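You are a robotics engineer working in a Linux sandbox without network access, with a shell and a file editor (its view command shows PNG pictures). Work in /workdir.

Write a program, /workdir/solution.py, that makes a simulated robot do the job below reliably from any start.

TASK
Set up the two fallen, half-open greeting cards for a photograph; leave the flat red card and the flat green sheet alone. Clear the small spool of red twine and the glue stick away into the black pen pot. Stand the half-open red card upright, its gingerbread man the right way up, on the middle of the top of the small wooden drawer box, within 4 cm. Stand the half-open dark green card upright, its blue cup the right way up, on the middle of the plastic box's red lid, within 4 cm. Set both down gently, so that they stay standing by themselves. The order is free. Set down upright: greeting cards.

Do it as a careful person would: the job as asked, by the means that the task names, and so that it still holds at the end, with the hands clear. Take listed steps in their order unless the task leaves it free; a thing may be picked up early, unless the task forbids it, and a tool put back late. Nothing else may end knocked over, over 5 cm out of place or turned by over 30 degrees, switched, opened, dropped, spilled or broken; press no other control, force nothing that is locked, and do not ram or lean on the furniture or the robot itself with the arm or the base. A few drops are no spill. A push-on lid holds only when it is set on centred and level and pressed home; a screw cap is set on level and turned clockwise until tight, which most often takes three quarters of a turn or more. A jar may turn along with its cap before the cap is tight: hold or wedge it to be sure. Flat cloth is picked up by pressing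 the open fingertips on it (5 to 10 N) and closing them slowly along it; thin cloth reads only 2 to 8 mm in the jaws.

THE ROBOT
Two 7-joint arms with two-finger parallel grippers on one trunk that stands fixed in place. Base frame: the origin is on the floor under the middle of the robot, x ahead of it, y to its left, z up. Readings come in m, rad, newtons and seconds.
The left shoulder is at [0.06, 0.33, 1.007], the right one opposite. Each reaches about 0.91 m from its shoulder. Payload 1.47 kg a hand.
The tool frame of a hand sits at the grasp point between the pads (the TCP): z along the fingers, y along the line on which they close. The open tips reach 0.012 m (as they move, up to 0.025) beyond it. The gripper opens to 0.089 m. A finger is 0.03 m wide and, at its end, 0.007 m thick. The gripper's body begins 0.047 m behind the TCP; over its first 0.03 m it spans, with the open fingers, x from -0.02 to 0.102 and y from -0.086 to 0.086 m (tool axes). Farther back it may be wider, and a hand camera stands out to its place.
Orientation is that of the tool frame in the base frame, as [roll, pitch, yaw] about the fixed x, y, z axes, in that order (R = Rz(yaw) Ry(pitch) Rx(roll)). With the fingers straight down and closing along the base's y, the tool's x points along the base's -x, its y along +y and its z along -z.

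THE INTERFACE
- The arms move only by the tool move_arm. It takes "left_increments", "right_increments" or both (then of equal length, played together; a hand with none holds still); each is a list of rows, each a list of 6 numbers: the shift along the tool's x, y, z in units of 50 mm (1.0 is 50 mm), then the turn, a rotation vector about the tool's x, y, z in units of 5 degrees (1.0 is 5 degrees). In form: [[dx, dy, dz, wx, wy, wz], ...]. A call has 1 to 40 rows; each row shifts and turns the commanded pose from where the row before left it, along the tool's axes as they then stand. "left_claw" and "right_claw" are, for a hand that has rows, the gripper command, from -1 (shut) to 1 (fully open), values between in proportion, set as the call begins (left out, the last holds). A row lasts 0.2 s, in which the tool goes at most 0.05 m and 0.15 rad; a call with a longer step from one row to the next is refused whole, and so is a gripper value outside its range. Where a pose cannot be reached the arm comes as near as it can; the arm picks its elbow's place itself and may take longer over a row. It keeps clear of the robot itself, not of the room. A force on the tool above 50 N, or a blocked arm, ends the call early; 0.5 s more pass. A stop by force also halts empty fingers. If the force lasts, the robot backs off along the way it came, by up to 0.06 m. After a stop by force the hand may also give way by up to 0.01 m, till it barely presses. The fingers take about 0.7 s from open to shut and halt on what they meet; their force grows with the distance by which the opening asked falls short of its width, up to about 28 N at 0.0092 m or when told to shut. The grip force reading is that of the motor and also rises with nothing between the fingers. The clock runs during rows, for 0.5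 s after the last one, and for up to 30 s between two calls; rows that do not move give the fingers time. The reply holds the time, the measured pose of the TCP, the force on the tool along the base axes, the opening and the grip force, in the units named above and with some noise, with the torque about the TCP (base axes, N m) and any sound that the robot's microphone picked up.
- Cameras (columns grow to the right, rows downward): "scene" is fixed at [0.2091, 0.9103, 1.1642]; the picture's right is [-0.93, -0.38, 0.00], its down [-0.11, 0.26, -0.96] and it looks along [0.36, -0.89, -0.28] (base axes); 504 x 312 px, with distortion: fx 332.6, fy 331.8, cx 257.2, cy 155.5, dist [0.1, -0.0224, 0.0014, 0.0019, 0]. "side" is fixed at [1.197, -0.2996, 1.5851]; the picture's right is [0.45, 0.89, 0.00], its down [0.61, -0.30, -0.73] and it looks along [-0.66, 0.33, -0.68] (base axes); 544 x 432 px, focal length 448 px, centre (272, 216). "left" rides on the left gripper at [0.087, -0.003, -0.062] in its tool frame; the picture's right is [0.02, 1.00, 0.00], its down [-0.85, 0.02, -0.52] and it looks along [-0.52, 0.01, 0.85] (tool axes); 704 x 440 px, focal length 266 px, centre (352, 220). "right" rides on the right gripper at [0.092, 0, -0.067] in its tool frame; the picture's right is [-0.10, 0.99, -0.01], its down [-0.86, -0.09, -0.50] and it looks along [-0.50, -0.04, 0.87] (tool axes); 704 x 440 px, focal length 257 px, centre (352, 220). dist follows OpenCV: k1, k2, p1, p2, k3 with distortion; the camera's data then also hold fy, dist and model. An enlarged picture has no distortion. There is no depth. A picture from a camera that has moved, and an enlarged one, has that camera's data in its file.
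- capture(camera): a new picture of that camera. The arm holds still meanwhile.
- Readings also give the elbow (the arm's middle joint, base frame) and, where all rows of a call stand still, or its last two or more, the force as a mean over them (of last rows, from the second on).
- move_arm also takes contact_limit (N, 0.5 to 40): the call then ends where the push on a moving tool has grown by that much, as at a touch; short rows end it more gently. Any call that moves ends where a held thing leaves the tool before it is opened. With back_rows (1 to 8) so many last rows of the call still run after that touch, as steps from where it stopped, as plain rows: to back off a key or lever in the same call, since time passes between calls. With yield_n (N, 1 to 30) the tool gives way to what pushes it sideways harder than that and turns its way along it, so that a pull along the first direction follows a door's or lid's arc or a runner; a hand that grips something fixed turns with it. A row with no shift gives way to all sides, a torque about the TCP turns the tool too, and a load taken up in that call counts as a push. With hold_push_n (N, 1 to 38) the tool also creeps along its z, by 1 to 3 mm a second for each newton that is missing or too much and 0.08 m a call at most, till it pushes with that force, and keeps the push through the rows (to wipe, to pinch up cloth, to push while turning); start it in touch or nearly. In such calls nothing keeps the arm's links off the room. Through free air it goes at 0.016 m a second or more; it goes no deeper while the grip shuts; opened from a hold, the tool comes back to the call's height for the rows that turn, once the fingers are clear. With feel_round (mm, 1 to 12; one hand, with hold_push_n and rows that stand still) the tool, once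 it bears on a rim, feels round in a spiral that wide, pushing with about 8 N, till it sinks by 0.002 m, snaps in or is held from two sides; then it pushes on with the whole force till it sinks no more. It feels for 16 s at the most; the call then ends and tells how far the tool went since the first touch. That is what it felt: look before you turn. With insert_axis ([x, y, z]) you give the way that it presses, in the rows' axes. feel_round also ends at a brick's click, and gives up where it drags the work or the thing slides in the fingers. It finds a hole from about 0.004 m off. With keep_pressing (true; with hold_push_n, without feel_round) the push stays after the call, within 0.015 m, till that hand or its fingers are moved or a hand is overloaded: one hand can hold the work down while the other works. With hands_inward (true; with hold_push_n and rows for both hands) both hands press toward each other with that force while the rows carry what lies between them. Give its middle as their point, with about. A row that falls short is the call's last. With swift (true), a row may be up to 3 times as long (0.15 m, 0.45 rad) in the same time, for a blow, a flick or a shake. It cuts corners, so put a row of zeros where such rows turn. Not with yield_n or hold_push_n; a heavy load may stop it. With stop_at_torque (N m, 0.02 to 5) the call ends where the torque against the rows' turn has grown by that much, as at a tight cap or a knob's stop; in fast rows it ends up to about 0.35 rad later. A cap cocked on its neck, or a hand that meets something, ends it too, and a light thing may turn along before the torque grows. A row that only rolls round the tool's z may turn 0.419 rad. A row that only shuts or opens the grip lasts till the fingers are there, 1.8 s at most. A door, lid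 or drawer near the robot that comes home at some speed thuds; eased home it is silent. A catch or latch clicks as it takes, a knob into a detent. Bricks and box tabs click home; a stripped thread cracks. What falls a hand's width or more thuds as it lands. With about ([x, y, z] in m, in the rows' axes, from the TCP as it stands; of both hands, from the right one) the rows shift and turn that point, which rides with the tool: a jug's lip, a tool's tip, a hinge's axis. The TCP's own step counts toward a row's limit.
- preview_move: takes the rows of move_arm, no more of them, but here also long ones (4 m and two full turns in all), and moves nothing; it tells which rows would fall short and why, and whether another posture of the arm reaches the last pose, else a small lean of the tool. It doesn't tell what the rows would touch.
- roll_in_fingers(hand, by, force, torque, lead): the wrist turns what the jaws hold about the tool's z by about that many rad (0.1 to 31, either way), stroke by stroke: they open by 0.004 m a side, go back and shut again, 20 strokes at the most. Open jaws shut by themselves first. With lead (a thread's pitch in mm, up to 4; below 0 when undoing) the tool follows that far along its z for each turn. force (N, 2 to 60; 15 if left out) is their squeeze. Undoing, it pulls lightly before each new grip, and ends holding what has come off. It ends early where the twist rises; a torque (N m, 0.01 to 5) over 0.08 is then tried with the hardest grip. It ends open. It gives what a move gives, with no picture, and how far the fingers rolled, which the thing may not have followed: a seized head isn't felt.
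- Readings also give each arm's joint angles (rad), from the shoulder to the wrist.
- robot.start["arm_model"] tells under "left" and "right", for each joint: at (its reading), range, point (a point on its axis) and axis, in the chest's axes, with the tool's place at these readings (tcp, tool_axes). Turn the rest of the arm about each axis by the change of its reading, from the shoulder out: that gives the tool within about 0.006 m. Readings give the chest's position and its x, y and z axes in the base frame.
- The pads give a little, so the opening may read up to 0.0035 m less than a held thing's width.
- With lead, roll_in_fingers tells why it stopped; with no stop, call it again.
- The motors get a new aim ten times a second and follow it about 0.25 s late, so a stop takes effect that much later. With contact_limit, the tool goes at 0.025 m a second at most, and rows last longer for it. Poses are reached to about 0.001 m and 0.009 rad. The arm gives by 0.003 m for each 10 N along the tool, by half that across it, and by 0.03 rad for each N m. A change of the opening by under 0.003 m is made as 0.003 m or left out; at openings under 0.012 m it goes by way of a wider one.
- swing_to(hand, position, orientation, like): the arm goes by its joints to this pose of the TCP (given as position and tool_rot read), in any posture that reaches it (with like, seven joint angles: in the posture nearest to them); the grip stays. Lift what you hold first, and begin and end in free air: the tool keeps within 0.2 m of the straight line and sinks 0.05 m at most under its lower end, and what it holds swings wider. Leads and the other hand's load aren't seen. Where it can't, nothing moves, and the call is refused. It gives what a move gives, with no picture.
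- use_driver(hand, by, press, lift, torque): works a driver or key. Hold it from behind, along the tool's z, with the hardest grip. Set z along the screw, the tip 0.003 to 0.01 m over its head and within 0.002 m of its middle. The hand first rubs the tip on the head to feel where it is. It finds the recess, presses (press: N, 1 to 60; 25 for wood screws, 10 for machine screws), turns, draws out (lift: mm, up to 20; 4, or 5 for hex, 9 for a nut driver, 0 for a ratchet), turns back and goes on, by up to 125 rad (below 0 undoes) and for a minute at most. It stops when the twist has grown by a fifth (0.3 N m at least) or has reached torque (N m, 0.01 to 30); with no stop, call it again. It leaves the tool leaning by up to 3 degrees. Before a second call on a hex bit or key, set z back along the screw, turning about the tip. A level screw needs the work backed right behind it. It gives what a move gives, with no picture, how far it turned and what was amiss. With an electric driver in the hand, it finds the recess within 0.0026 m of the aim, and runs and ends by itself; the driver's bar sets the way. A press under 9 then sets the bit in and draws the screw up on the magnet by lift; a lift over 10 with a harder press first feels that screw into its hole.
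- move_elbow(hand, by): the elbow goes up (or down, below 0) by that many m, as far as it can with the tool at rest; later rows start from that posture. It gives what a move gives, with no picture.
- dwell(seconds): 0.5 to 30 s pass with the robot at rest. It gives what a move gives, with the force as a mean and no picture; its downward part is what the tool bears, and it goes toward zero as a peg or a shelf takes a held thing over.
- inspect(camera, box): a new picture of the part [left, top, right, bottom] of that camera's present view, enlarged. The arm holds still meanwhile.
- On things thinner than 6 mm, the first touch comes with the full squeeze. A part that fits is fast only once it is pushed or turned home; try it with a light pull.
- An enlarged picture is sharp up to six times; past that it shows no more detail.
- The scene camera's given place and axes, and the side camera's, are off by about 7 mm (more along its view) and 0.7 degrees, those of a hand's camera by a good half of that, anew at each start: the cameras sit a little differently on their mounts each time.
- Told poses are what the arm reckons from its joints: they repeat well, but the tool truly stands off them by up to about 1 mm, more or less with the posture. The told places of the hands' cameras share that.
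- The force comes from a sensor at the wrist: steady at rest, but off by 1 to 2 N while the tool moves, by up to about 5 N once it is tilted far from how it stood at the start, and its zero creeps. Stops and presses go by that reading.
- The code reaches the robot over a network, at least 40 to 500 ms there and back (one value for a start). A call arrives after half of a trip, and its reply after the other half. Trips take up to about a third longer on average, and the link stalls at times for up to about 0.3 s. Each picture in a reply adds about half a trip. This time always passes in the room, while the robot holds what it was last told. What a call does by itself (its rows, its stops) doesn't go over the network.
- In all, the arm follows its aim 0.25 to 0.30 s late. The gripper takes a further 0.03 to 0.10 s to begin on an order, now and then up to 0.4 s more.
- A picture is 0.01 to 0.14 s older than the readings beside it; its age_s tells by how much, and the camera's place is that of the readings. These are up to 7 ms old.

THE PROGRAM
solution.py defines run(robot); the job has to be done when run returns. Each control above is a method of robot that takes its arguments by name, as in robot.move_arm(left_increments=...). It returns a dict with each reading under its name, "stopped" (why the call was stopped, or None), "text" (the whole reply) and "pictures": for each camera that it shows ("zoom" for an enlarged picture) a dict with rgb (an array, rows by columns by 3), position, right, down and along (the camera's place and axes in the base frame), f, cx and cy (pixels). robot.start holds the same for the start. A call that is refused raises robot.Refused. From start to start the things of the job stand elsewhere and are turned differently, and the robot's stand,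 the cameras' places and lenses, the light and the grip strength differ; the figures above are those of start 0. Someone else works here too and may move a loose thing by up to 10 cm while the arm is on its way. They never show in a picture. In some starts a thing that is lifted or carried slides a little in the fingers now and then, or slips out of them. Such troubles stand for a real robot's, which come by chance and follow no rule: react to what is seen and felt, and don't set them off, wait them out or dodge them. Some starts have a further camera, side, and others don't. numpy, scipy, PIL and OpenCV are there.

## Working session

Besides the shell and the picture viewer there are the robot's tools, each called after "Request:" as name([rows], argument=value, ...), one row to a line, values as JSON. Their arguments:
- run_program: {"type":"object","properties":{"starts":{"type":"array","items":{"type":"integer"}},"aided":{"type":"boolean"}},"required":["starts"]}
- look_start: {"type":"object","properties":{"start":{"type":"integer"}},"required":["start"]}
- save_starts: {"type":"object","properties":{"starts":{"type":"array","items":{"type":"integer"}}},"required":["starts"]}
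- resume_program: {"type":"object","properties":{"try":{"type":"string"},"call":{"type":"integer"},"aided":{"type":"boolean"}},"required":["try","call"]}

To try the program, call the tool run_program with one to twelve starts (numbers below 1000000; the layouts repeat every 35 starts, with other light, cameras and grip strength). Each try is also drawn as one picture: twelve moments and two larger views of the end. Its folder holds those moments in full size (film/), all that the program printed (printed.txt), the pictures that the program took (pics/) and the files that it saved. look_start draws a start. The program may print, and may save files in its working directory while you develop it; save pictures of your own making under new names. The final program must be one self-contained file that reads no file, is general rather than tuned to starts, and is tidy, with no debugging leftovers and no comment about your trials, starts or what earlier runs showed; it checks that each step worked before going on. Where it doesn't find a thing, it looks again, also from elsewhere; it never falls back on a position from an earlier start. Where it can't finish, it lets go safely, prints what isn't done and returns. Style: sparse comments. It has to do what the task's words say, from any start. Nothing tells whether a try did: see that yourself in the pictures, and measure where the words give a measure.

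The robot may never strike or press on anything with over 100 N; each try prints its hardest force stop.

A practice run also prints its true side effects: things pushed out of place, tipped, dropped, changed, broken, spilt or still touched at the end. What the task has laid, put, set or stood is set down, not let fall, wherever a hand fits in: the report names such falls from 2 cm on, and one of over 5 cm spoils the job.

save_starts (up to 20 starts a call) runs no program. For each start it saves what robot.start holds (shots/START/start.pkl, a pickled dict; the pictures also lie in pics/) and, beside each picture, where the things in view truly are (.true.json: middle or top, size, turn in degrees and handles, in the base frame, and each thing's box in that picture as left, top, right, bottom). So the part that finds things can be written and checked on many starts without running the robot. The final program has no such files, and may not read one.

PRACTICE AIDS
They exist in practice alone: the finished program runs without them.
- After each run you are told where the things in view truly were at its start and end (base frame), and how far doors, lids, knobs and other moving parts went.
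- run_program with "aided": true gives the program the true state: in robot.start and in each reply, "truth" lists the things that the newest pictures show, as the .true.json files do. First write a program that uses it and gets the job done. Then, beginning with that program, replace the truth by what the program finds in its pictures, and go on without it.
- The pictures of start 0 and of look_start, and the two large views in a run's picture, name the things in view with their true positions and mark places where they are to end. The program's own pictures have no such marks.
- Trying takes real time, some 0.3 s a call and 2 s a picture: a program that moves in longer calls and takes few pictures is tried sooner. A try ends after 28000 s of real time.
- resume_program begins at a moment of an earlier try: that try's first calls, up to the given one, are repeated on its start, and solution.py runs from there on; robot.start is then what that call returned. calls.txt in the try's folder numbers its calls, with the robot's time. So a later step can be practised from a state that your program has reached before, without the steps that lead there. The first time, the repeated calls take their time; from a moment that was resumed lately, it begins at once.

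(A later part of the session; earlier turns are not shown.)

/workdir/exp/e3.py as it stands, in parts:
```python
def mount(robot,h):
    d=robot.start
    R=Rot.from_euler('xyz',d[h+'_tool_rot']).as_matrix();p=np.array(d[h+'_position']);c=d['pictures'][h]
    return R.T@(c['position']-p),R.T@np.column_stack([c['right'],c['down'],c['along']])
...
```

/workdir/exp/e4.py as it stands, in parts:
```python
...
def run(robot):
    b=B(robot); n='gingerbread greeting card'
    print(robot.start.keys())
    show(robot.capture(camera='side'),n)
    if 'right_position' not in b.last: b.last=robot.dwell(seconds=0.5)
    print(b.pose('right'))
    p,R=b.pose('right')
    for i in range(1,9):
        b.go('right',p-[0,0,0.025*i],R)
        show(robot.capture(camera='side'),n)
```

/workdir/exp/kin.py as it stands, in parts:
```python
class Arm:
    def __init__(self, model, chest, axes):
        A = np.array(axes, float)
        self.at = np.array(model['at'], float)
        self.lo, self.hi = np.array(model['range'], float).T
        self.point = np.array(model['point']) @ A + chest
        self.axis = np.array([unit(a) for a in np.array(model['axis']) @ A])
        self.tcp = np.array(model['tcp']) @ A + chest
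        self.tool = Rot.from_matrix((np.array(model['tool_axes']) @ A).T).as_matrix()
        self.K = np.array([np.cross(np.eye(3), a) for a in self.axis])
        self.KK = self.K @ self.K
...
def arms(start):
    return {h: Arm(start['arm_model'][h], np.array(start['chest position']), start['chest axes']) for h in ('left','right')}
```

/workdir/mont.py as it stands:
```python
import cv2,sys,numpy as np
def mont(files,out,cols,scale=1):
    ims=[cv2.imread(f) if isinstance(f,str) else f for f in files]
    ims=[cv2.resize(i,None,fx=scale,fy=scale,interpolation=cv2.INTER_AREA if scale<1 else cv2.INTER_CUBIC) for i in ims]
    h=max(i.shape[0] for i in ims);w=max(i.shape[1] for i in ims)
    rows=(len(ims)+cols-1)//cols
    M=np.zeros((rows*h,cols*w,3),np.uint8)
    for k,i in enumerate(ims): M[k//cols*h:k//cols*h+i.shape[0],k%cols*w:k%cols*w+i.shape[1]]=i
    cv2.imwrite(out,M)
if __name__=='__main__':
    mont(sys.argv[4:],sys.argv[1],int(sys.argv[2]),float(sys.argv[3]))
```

```bash
cd /workdir; mkdir -p src; cat > src/a_head.py <<'E'
"""Clear the glue stick and the spool into the pen pot, then stand both greeting cards up."""
import cv2
import numpy as np
from scipy.optimize import least_squares
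from scipy.spatial.transform import Rotation

X, Y, Z = np.eye(3)
HANDS = ("left", "right")


class Trouble(Exception):
    """A step that did not work and may be tried again."""


# ---------------------------------------------------------------- geometry

def unit(v):
    v = np.asarray(v, float)
    return v / np.maximum(np.linalg.norm(v, axis=-1, keepdims=True), 1e-12)


def turn(vector):
    return Rotation.from_rotvec(vector).as_matrix()


def turn_of(R):
    return Rotation.from_matrix(R).as_rotvec()


def axes(z, x):
    """The rotation with this z axis and an x axis as near as possible to x."""
    z = unit(z)
    x = unit(x - z * (z @ x))
    return np.column_stack([x, np.cross(z, x), z])


def pose(p=(0, 0, 0), R=np.eye(3)):
    T = np.eye(4)
    T[:3, :3], T[:3, 3] = R, p
    return T


def shifted(T, d):
    T = np.array(T)
    T[..., :3, 3] += d
    return T


def place(T, points):
    return points @ np.swapaxes(T[..., :3, :3], -1, -2) + T[..., None, :3, 3]


def heading(angle):
    return np.stack([np.cos(angle), np.sin(angle), np.zeros_like(angle)], -1)


def gap(A, B):
    return np.linalg.norm(A[:3, 3] - B[:3, 3]), np.linalg.norm(turn_of(A[:3, :3].T @ B[:3, :3]))


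def glide(A, B, count, about=np.zeros(3)):
    """count poses from A (left out) to B, on which the tool point `about` goes straight."""
    A, B = np.broadcast_arrays(A, B)
    lead = A.shape[:-2]
    A, B = A.reshape(-1, 4, 4), B.reshape(-1, 4, 4)
    t = (np.arange(count) + 1.0)[:, None] / count
    w = turn_of(np.swapaxes(A[:, :3, :3], 1, 2) @ B[:, :3, :3])
    R = A[:, None, :3, :3] @ turn((w[:, None] * t).reshape(-1, 3)).reshape(len(A), count, 3, 3)
    a, b = place(A, about[None]), place(B, about[None])
    out = np.tile(np.eye(4), (len(A), count, 1, 1))
    out[..., :3, :3], out[..., :3, 3] = R, a + (b - a) * t - R @ about
    return out.reshape(*lead, count, 4, 4)


def box_distance(points, box):
    T, half = box
    d = np.abs((points - T[:3, 3]) @ T[:3, :3]) - half
    return np.linalg.norm(np.maximum(d, 0), axis=-1) + np.minimum(d.max(-1), 0)


E
cat > src/b_arm.py <<'E'
# ---------------------------------------------------------------- the arms

FULL_OPEN = 0.0888
STRAIGHT_ELBOW = 0.55
FINGERS = 32  # the first balls of the hand's shape


def linkage(width):
    return np.arcsin((width / 2 - 0.009) / 0.055)


def tip_reach(width):
    return 0.055 * np.cos(linkage(width)) - 0.0297


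def hand_balls(width, camera):
    """The hand's shape in the tool frame, as rows of x, y, z, radius."""
    h, tip, knuckle = width / 2, tip_reach(width), linkage(width) + 0.46
    side = [(x, h + 0.0035, tip - z, 0.0035) for x in (-0.0115, 0, 0.0115) for z in (0.0035, 0.018, 0.034)]
    side += [(x, h + 0.008, tip - z, 0.004) for x in (-0.004, 0.004) for z in (0.009, 0.03)]
    side += [(x, h + 0.011, tip - 0.046, 0.008) for x in (-0.007, 0.007)] + [(0, h + 0.026, tip - 0.061, 0.008)]
    back = [(0, 0.035 + 0.05 * np.sin(knuckle), 0.05 * np.cos(knuckle) - 0.091, 0.008),
            (0.014, 0.042, -0.058, 0.011), (-0.014, 0.042, -0.058, 0.011), (0, 0.026, -0.074, 0.027),
            (0, 0.018, -0.1, 0.034), (0, 0.008, -0.135, 0.04)]
    mirror = np.array([1, -1, 1, 1])
    body = [(0, 0, -0.175, 0.041), (0, 0, -0.22, 0.045), (0, 0, -0.25, 0.045), (-0.04, 0, -0.104, 0.03),
            (*(camera + (0.011, 0, -0.017)), 0.025), (0.068, 0, -0.112, 0.012)]
    return np.vstack([side, side * mirror, back, back * mirror, body])


class Arm:
    """Kinematics and shape of one arm; everything works on stacks of postures."""

    def __init__(self, hand, start):
        model, A = start["arm_model"][hand], np.array(start["chest axes"], float)
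        chest = np.array(start["chest position"], float)
        self.at = np.array(model["at"], float)
        self.low, self.high = np.array(model["range"], float).T
        self.low[3] = STRAIGHT_ELBOW
        self.point, self.axis = np.array(model["point"]) @ A + chest, unit(np.array(model["axis"]) @ A)
        self.tool = pose(np.array(model["tcp"]) @ A + chest, turn(turn_of((np.array(model["tool_axes"]) @ A).T)))
        self.cross = np.array([np.cross(np.eye(3), a) for a in self.axis])
        self.shoulder = self.point[0]
        self.mount = np.linalg.inv(tool_pose(start, hand)) @ camera_pose(start["pictures"][hand])

    def forward(self, q):
        d = q - self.at
        sin, cos = np.sin(d)[..., None, None], 1 - np.cos(d)[..., None, None]
        R, t = np.broadcast_to(np.eye(3), (*d.shape[:-1], 3, 3)), 0
        points, spins = np.empty((2, *d.shape, 3))
        for j, K in enumerate(self.cross):
            points[..., j, :], spins[..., j, :] = R @ self.point[j] + t, R @ self.axis[j]
            R = R @ (np.eye(3) + sin[..., j, :, :] * K + cos[..., j, :, :] * (K @ K))
            t = points[..., j, :] - R @ self.point[j]
        T = np.zeros((*d.shape[:-1], 4, 4))
        T[..., :3, :3], T[..., :3, 3], T[..., 3, 3] = R, t, 1
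        return T @ self.tool, points, spins

    def solve(self, goal, q, rounds):
        """Least joint motion toward the goal, as the robot's own control does it."""
        for k in range(rounds + 1):
            T, points, spins = self.forward(q)
            error = np.hstack([goal[..., :3, 3] - T[:, :3, 3],
                               0.3 * turn_of(goal[..., :3, :3] @ T[:, :3, :3].transpose(0, 2, 1))])
            if k < rounds:
                J = np.concatenate([np.cross(spins, T[:, None, :3, 3] - points), 0.3 * spins], 2)
                dq = (J @ np.linalg.solve(J.transpose(0, 2, 1) @ J + 1e-4 * np.eye(6), error[..., None]))[..., 0]
                q = np.clip(q + dq / np.maximum(1, np.abs(dq).max(1) / 0.4)[:, None], self.low, self.high)
        return q, np.linalg.norm(error, axis=1)

    def strain(self, q):
        room = np.minimum(q - self.low, self.high - q)
        room[..., 3] *= 2
        return (np.maximum(0, 0.6 - room) ** 2).sum(-1) * 6 + 0.3 * q[..., 2] ** 2 + np.minimum(q[..., 1] + 0.5, 0) ** 2

    def postures(self, goals, keep=4):
        """A few different good postures for each goal: the goals' numbers and the postures."""
        seeds = np.array([(-a, 0.2, a, 1.6, b, 1.3, c) for a in (-0.7, 0, 0.7) for b in (-1.3, 0, 1.3)
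                          for c in (-2, 0, 2)])
        out = goals[:, :3, 3] - 0.2 * goals[:, :3, 2] - self.shoulder
        q = np.tile(seeds, (len(goals), 1, 1))
        q[..., 0] += (self.axis[0, 2] * np.arctan2(out[:, 1], out[:, 0]))[:, None]
        q, error = self.solve(np.repeat(goals, len(seeds), 0), q.reshape(-1, 7), 22)
        inside = np.minimum(q - self.low, self.high - q).min(1) > 0.03
        cost = np.where((error < 1e-3) & inside, self.strain(q), np.inf).reshape(len(goals), -1)
        index, found = [], []
        for i, (qs, costs) in enumerate(zip(q.reshape(len(goals), -1, 7), cost)):
            taken = []
            for k in np.argsort(costs):
                if costs[k] < 4 and len(taken) < keep and all(np.abs(qs[k] - t).max() > 0.45 for t in taken):
                    taken.append(qs[k])
            index += [i] * len(taken)
            found += taken
        return np.array(index, int), np.array(found).reshape(-1, 7)

    def follow(self, q, paths):
        """The postures along each tool path, and the worst strain (infinite where it can't be followed)."""
        track, cost = np.zeros((*paths.shape[:2], 7)), np.zeros(len(q))
        q = np.array(q, float)
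        for k in range(paths.shape[1]):
            live = np.isfinite(cost)
            if not live.any():
                break
            new, error = self.solve(paths[live, k], q[live], 3)
            bad = (error > 0.002) | (np.minimum(new - self.low, self.high - new).min(1) < 0.02)
            cost[live] = np.where(bad, np.inf, np.maximum(cost[live], self.strain(new)))
            q[live] = new
            track[:, k] = q
        return track, cost

    def balls(self, q, width):
        """Centres and radii: the hand first, then the forearm, then the upper arm."""
        T, points, _ = self.forward(q)
        hand = hand_balls(width, self.mount[:3, 3])
        shoulder, elbow, wrist = (points[..., j, None, :] for j in (0, 3, 4))
        t = np.linspace(0, 1, 5)[:, None]
        centres = np.concatenate([place(T, hand[:, :3]), wrist + (elbow - wrist) * t,
                                  elbow + (shoulder - elbow) * t[1:]], -2)
        return centres, np.r_[hand[:, 3], 0.055, 0.06, 0.065, 0.07, 0.075, [0.07] * 4]


def tool_pose(state, hand):
    return pose(state[hand + "_position"], Rotation.from_euler("xyz", state[hand + "_tool_rot"]).as_matrix())


def camera_pose(picture):
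    R = np.column_stack([picture["right"], picture["down"], picture["along"]])
    return pose(picture["position"], turn(turn_of(R)))


E
cat > t4.py <<'E'
import pickle
exec(open('src/a_head.py').read());exec(open('src/b_arm.py').read())
st=pickle.load(open('shots/0/start.pkl','rb'))
def hit(p,u,v,z):
    d=p['right']*(u-p['cx'])/p['f']+p['down']*(v-p['cy'])/p['f']+p['along']; return p['position']+d*(z-p['position'][2])/d[2]
p=st['pictures']['side']
print(hit(p,174,137,.74),hit(p,83,192,.74),hit(p,284,137,.74))
import time
a=Arm('left',st); t=time.time()
G=np.array([pose([0.5,0.2,1.1],turn(Z*y)@np.diag([1.,-1,-1])) for y in np.linspace(-3,3,12)])
i,q=a.postures(G); print(time.time()-t); np.set_printoptions(precision=2,suppress=True); print(np.c_[i,q,a.strain(q)])
E
python3 t4.py; python3 mont.py v/a.png 4 1 shots/{1,5,9,18,30,16,27,34}/pics/000_{scene,side}.png
```

```text
[-0.12171348 -0.01406344  0.74      ] [ 0.04179762 -0.34263659  0.74      ] [0.04670339 0.32231889 0.74      ]
0.026254892349243164
[[ 0.    0.79 -0.07 -0.48  1.73 -0.03  1.47 -2.69  0.39]
 [ 0.    0.26 -0.06  0.03  1.73  0.    1.47 -2.71  0.41]
 [ 0.    1.4  -0.13 -1.04  1.73 -0.11  1.48 -2.62  0.49]
 [ 0.    1.87 -0.42 -1.29  1.71 -0.4   1.56 -2.39  0.5 ]
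 [ 1.    0.27 -0.06  0.01  1.73  0.    1.47 -2.17  0.  ]
 [ 1.   -0.35 -0.08  0.61  1.73  0.04  1.48 -2.2   0.11]
 [ 1.    0.95 -0.08 -0.63  1.73 -0.05  1.48 -2.13  0.12]
 [ 1.    1.67 -0.23 -1.23  1.72 -0.22  1.5  -1.99  0.45]
 [ 2.    0.32 -0.06 -0.03  1.73 -0.    1.47 -1.62  0.  ]
 [ 2.   -0.27 -0.07  0.53  1.73  0.04  1.47 -1.65  0.09]
 [ 2.    0.93 -0.08 -0.61  1.73 -0.04  1.48 -1.59  0.11]
 [ 2.    1.4  -0.13 -1.03  1.73 -0.11  1.48 -1.53  0.32]
 [ 3.    0.29 -0.06 -0.01  1.73 -0.    1.47 -1.08  0.  ]
 [ 3.    0.95 -0.08 -0.64  1.73 -0.05  1.48 -1.04  0.12]
 [ 3.   -0.4  -0.08  0.65  1.73  0.05  1.48 -1.12  0.13]
 [ 3.    1.93 -0.51 -1.28  1.7  -0.49  1.6  -0.68  0.49]
 [ 4.    0.26 -0.06  0.03  1.73  0.    1.47 -0.53  0.  ]
 [ 4.    0.89 -0.07 -0.58  1.73 -0.04  1.48 -0.5   0.1 ]
 [ 4.   -0.36 -0.08  0.62  1.73  0.04  1.48 -0.57  0.11]
 [ 4.    1.38 -0.12 -1.01  1.73 -0.11  1.48 -0.44  0.31]
 [ 5.    0.29 -0.06 -0.    1.73 -0.    1.47  0.01  0.  ]
 [ 5.    0.93 -0.08 -0.61  1.73 -0.04  1.48  0.05  0.11]
 [ 5.   -0.36 -0.08  0.61  1.73  0.04  1.48 -0.02  0.11]
 [ 5.    1.58 -0.18 -1.17  1.73 -0.17  1.49  0.15  0.41]
 [ 6.    0.32 -0.06 -0.03  1.73 -0.    1.47  0.56  0.  ]
 [ 6.   -0.14 -0.07  0.41  1.73  0.03  1.47  0.54  0.05]
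 [ 6.    0.94 -0.08 -0.62  1.73 -0.04  1.48  0.6   0.11]
 [ 6.   -0.81 -0.13  1.02  1.73  0.11  1.48  0.47  0.31]
 [ 7.    0.28 -0.06  0.01  1.73  0.    1.47  1.1   0.  ]
 [ 7.   -0.38 -0.08  0.63  1.73  0.05  1.48  1.07  0.12]
 [ 7.    0.97 -0.08 -0.65  1.73 -0.05  1.48  1.14  0.13]
 [ 7.   -1.36 -0.52  1.28  1.7   0.5   1.6   0.71  0.49]
 [ 8.    0.26 -0.06  0.03  1.73  0.    1.47  1.65  0.  ]
 [ 8.    0.84 -0.07 -0.53  1.73 -0.04  1.47  1.68  0.08]
 [ 8.   -0.35 -0.08  0.61  1.73  0.04  1.48  1.61  0.11]
 [ 8.   -0.83 -0.13  1.04  1.73  0.11  1.48  1.56  0.33]
 [ 9.    0.3  -0.06 -0.01  1.73 -0.    1.47  2.2   0.  ]
 [ 9.    0.93 -0.08 -0.61  1.73 -0.04  1.48  2.23  0.11]
 [ 9.   -0.37 -0.08  0.63  1.73  0.05  1.48  2.16  0.12]
 [ 9.   -1.11 -0.24  1.24  1.72  0.23  1.5   2.01  0.46]
 [10.   -0.23 -0.07  0.49  1.73  0.03  1.47  2.71  0.48]
 [10.   -1.3  -0.43  1.29  1.71  0.41  1.56  2.41  0.5 ]
 [10.    0.31 -0.06 -0.02  1.73 -0.    1.47  2.74  0.5 ]
 [10.   -0.84 -0.13  1.05  1.73  0.12  1.48  2.65  0.55]
 [11.    1.92 -0.49 -1.28  1.71 -0.47  1.59 -2.62  0.65]
 [11.   -1.38 -0.55  1.27  1.7   0.53  1.62  2.86  1.49]
 [11.    1.17 -0.1  -0.84  1.73 -0.07  1.48 -2.94  1.61]
 [11.    0.35 -0.06 -0.06  1.73 -0.    1.47 -2.99  1.74]]
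```

View /workdir/v/a.png

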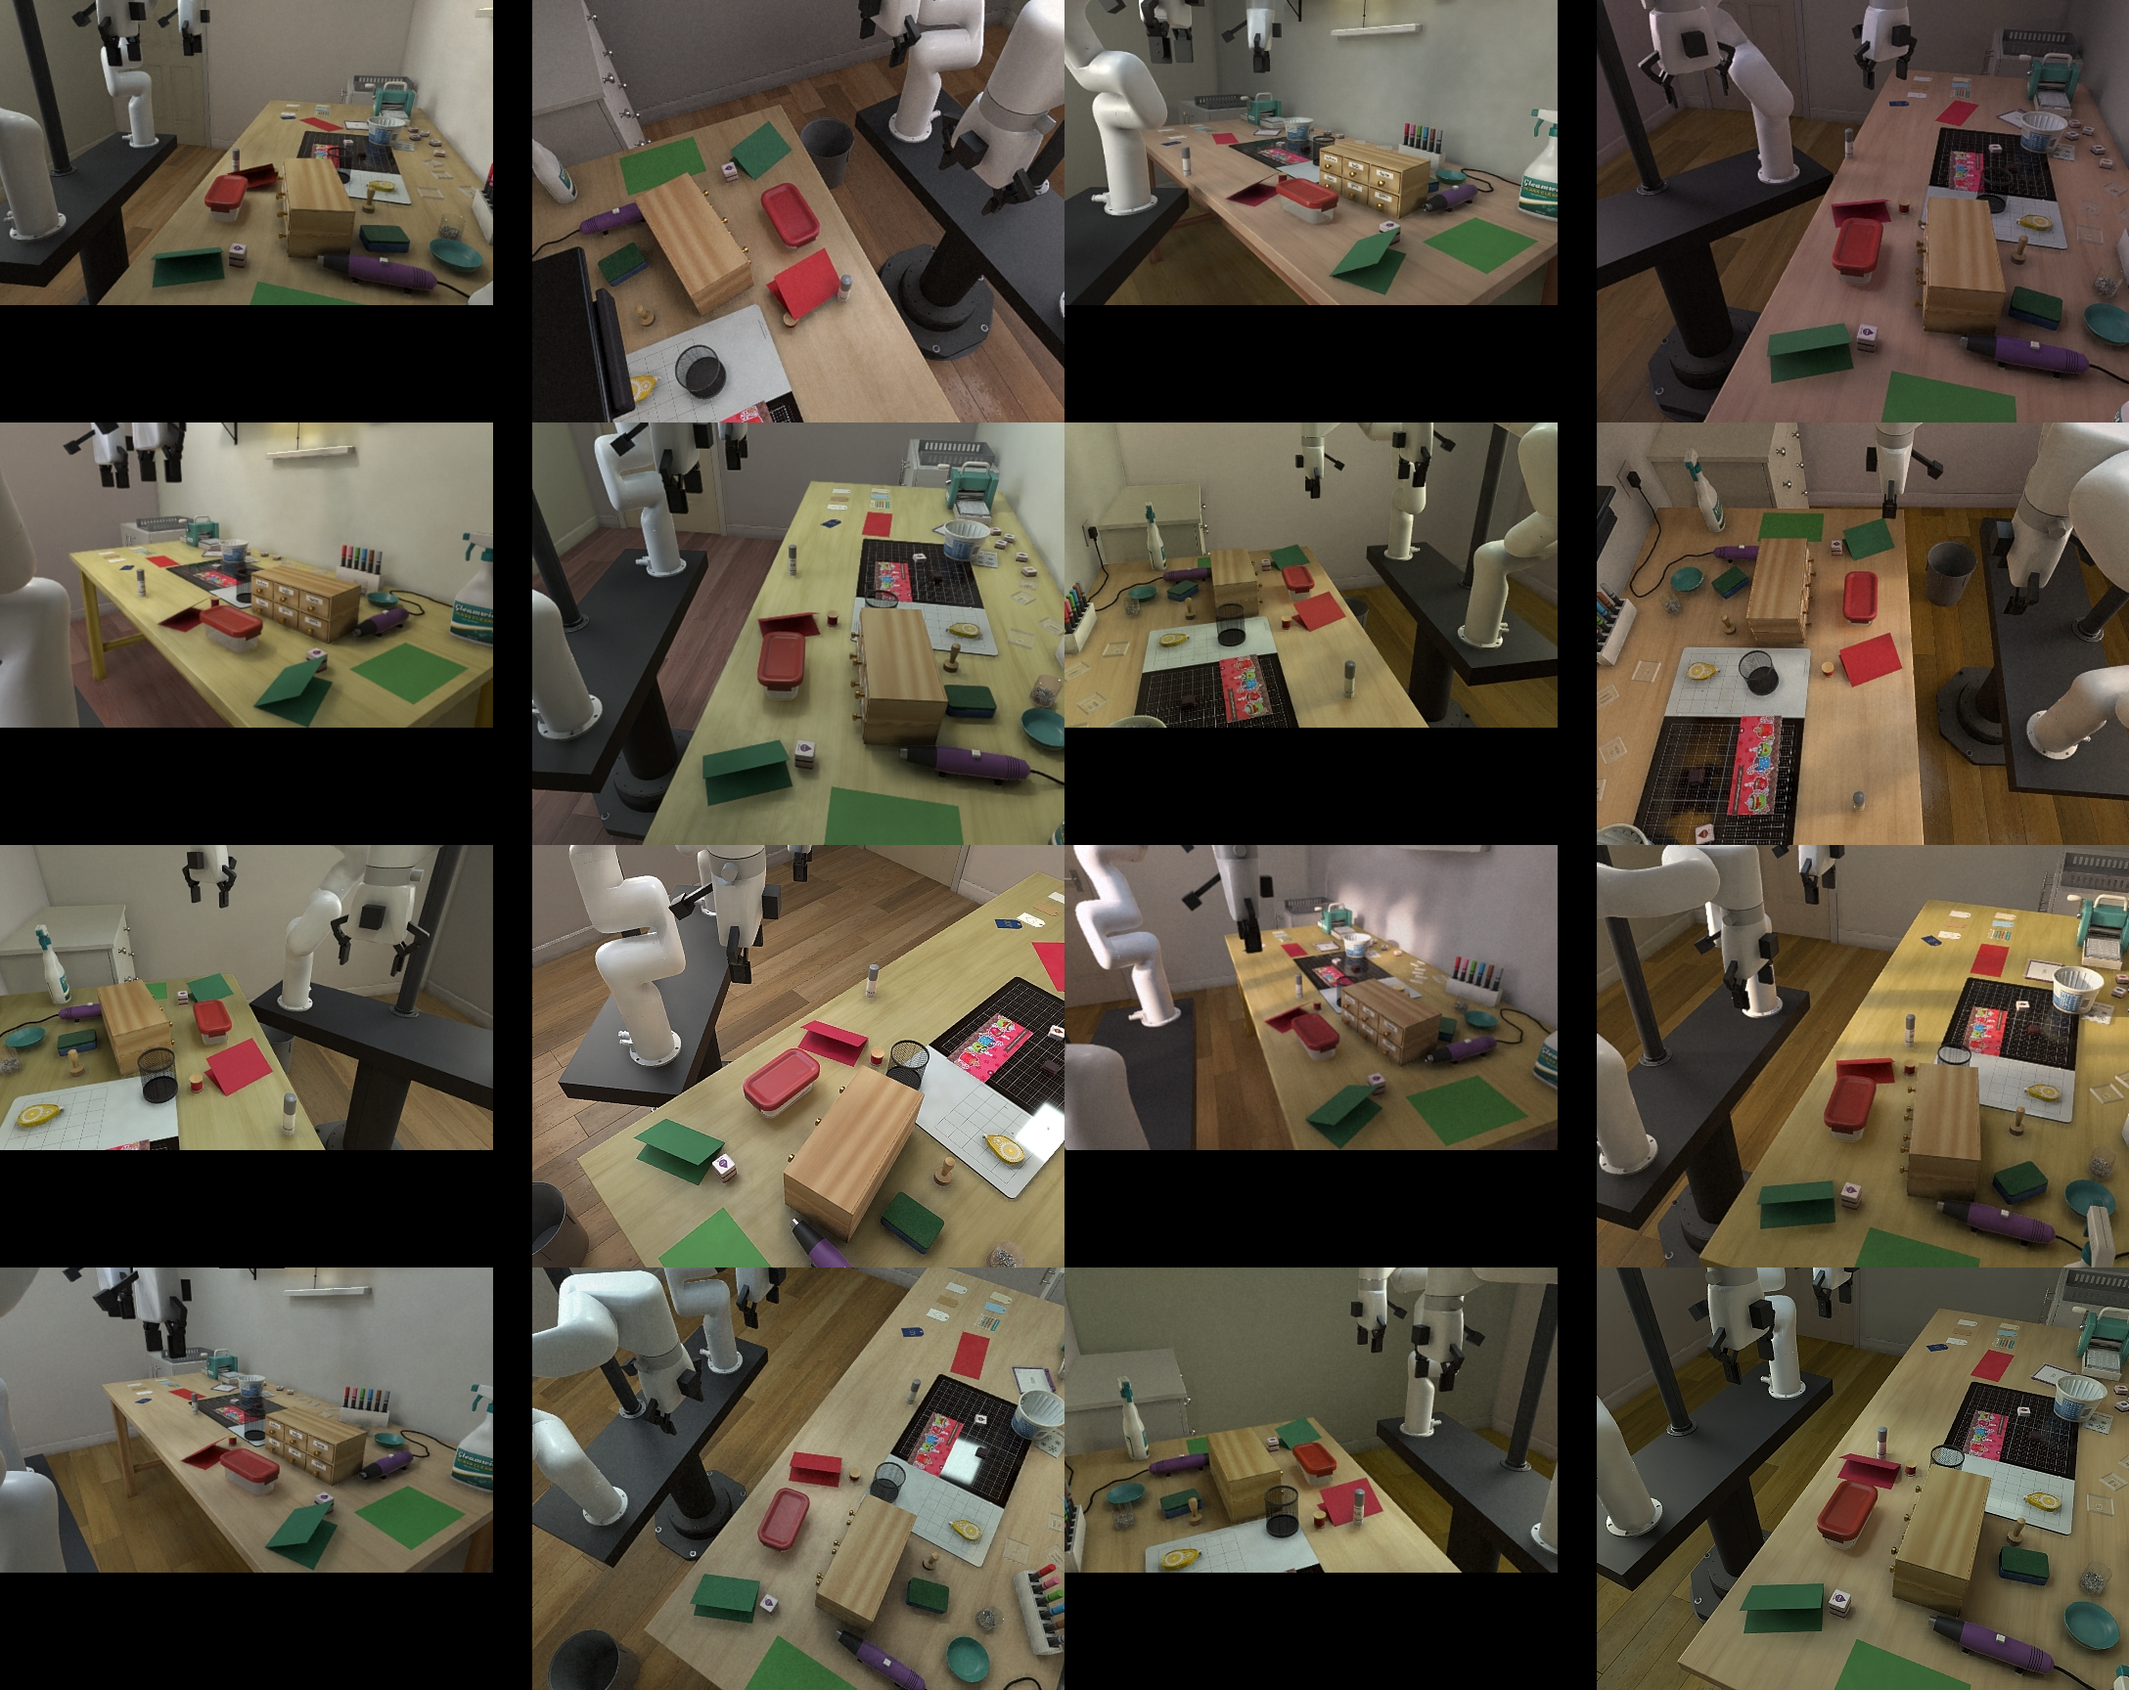

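```bash
cd /workdir; cat > exp/e6.py <<'E'
import pickle,time
SURVEY=(((0.34,0.52,1.30),(0.38,0.52),180),((0.66,0.34,1.26),(0.64,0.30),100),((0.70,0.02,1.24),(0.68,0.02),150),
        ((0.36,0.04,1.22),(0.60,0.04),160),((0.44,0.46,1.20),(0.58,0.16),-150),((0.42,0.18,1.26),(0.46,0.20),50))
def survey_goals(arm):
    s=np.sign(arm.shoulder[1]); m=np.array([1,s,1])
    out=[]
    for at,aim,down in SURVEY:
        at=np.array(at)*m; aim=np.array([*aim,0.76])*m; d=heading(np.radians(down))*m
        z=unit(aim-at); out.append(pose(at,axes(z,np.cross(d,z)))@np.linalg.inv(arm.mount))
    return np.array(out)
def run(robot):
    st=robot.start; A={h:Arm(h,st) for h in HANDS}; views=[]
    def swing(h,q):
        nonlocal st
        T=A[h].forward(q)[0]; t0=time.time()
        try:
            st=robot.swing_to(hand=h,position=T[:3,3].tolist(),orientation=Rotation.from_matrix(T[:3,:3]).as_euler('xyz').tolist(),like=q.tolist())
        except robot.Refused as e:
            print('REFUSED',e,np.round(q,2)); return False
        print(h,st['stopped'],np.round(q,2),np.round(np.array(st[h+'_joint angles'])-q,2),np.round(gap(T,tool_pose(st,h)),4),st['time_s'],round(time.time()-t0,1)); return True
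    park=np.array([-0.9,-0.5,0,2.0,0,1.6,0.])
    swing('right',park); swing('left',park)
    for h in HANDS:
        G=survey_goals(A[h]); i,q=A[h].postures(G,1)
        for k,qq in zip(i,q):
            if not swing(h,qq): continue
            for box in([0,0,704,440],[176,60,528,280]):
                p=robot.inspect(camera=h,box=box)['pictures']['zoom']
                views.append(dict(p,hand=h,tool=tool_pose(st,h),width=st[h+'_width'],q={g:st[g+'_joint angles'] for g in HANDS}))
        swing(h,park)
    for v in views: v['rgb']=cv2.imencode('.png',v['rgb'])[1]
    pickle.dump(dict(views=views,start={k:(v if k!='pictures' else {c:{a:b for a,b in p.items() if a!='rgb'} for c,p in v.items()}) for k,v in robot.start.items()}),open('survey.pkl','wb'))
E
cat src/a_head.py src/b_arm.py exp/e6.py > solution.py; cat > t5.py <<'E'
exec(open('solution.py').read())
st=pickle.load(open('shots/0/start.pkl','rb'))
np.set_printoptions(precision=2,suppress=True,linewidth=200)
for h in HANDS:
    a=Arm(h,st); G=survey_goals(a); i,q=a.postures(G,1); print(np.c_[i,q,a.strain(q),G[i,:3,3],G[i,:3,2]])
    print(a.forward(np.array([-0.9,-0.5,0,2.0,0,1.6,0.]))[0])
E
python3 t5.py
```

```text
[[ 0.   -1.09 -0.84  0.01  2.23  0.56  1.44 -1.09  0.11  0.31  0.52  1.2   0.59 -0.   -0.81]
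 [ 1.   -0.42  0.6   0.18  0.79  0.54  1.85 -1.54  0.1   0.65  0.37  1.16  0.05 -0.58 -0.81]
 [ 2.    0.41  0.27  0.02  1.38  0.07  0.97 -0.13  0.    0.66  0.04  1.14  0.42 -0.27 -0.87]
 [ 3.    0.97 -0.74 -0.03  2.61 -1.07  0.69  1.12  0.06  0.37  0.05  1.12  0.82 -0.2  -0.53]
 [ 4.   -0.37 -0.85 -0.    2.57  0.63  0.86  0.02  0.13  0.43  0.39  1.13  0.68 -0.22 -0.7 ]
 [ 5.    0.05 -0.   -0.02  1.5   0.41  1.91 -2.19  0.    0.45  0.22  1.17 -0.27 -0.37 -0.89]]
[[ 0.62  0.78  0.03  0.26]
 [ 0.78 -0.62  0.03  0.59]
 [ 0.04  0.   -1.    1.15]
 [ 0.    0.    0.    1.  ]]
[[ 0.   -1.1  -0.8   0.01  2.21  0.54  1.45 -1.19  0.09  0.3  -0.53  1.19  0.57  0.01 -0.82]
 [ 1.   -0.54  0.74  0.59  0.63  0.23  1.86 -1.5   1.3   0.66 -0.38  1.15  0.04  0.56 -0.82]
 [ 2.    0.41  0.29  0.01  1.36  0.1   1.   -0.24  0.    0.66 -0.05  1.14  0.39  0.26 -0.88]
 [ 3.    0.88 -0.76 -0.01  2.63 -0.98  0.63  0.95  0.07  0.37 -0.07  1.11  0.81  0.2  -0.55]
 [ 4.   -0.38 -0.85 -0.02  2.58  0.65  0.89 -0.11  0.12  0.42 -0.39  1.11  0.67  0.24 -0.7 ]
 [ 5.    0.06  0.02 -0.    1.48  0.38  1.88 -2.25  0.    0.46 -0.21  1.16 -0.26  0.34 -0.9 ]]
[[ 0.62 -0.78  0.03  0.26]
 [-0.78 -0.62 -0.03 -0.59]
 [ 0.04 -0.   -1.    1.15]
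 [ 0.    0.    0.    1.  ]]
```

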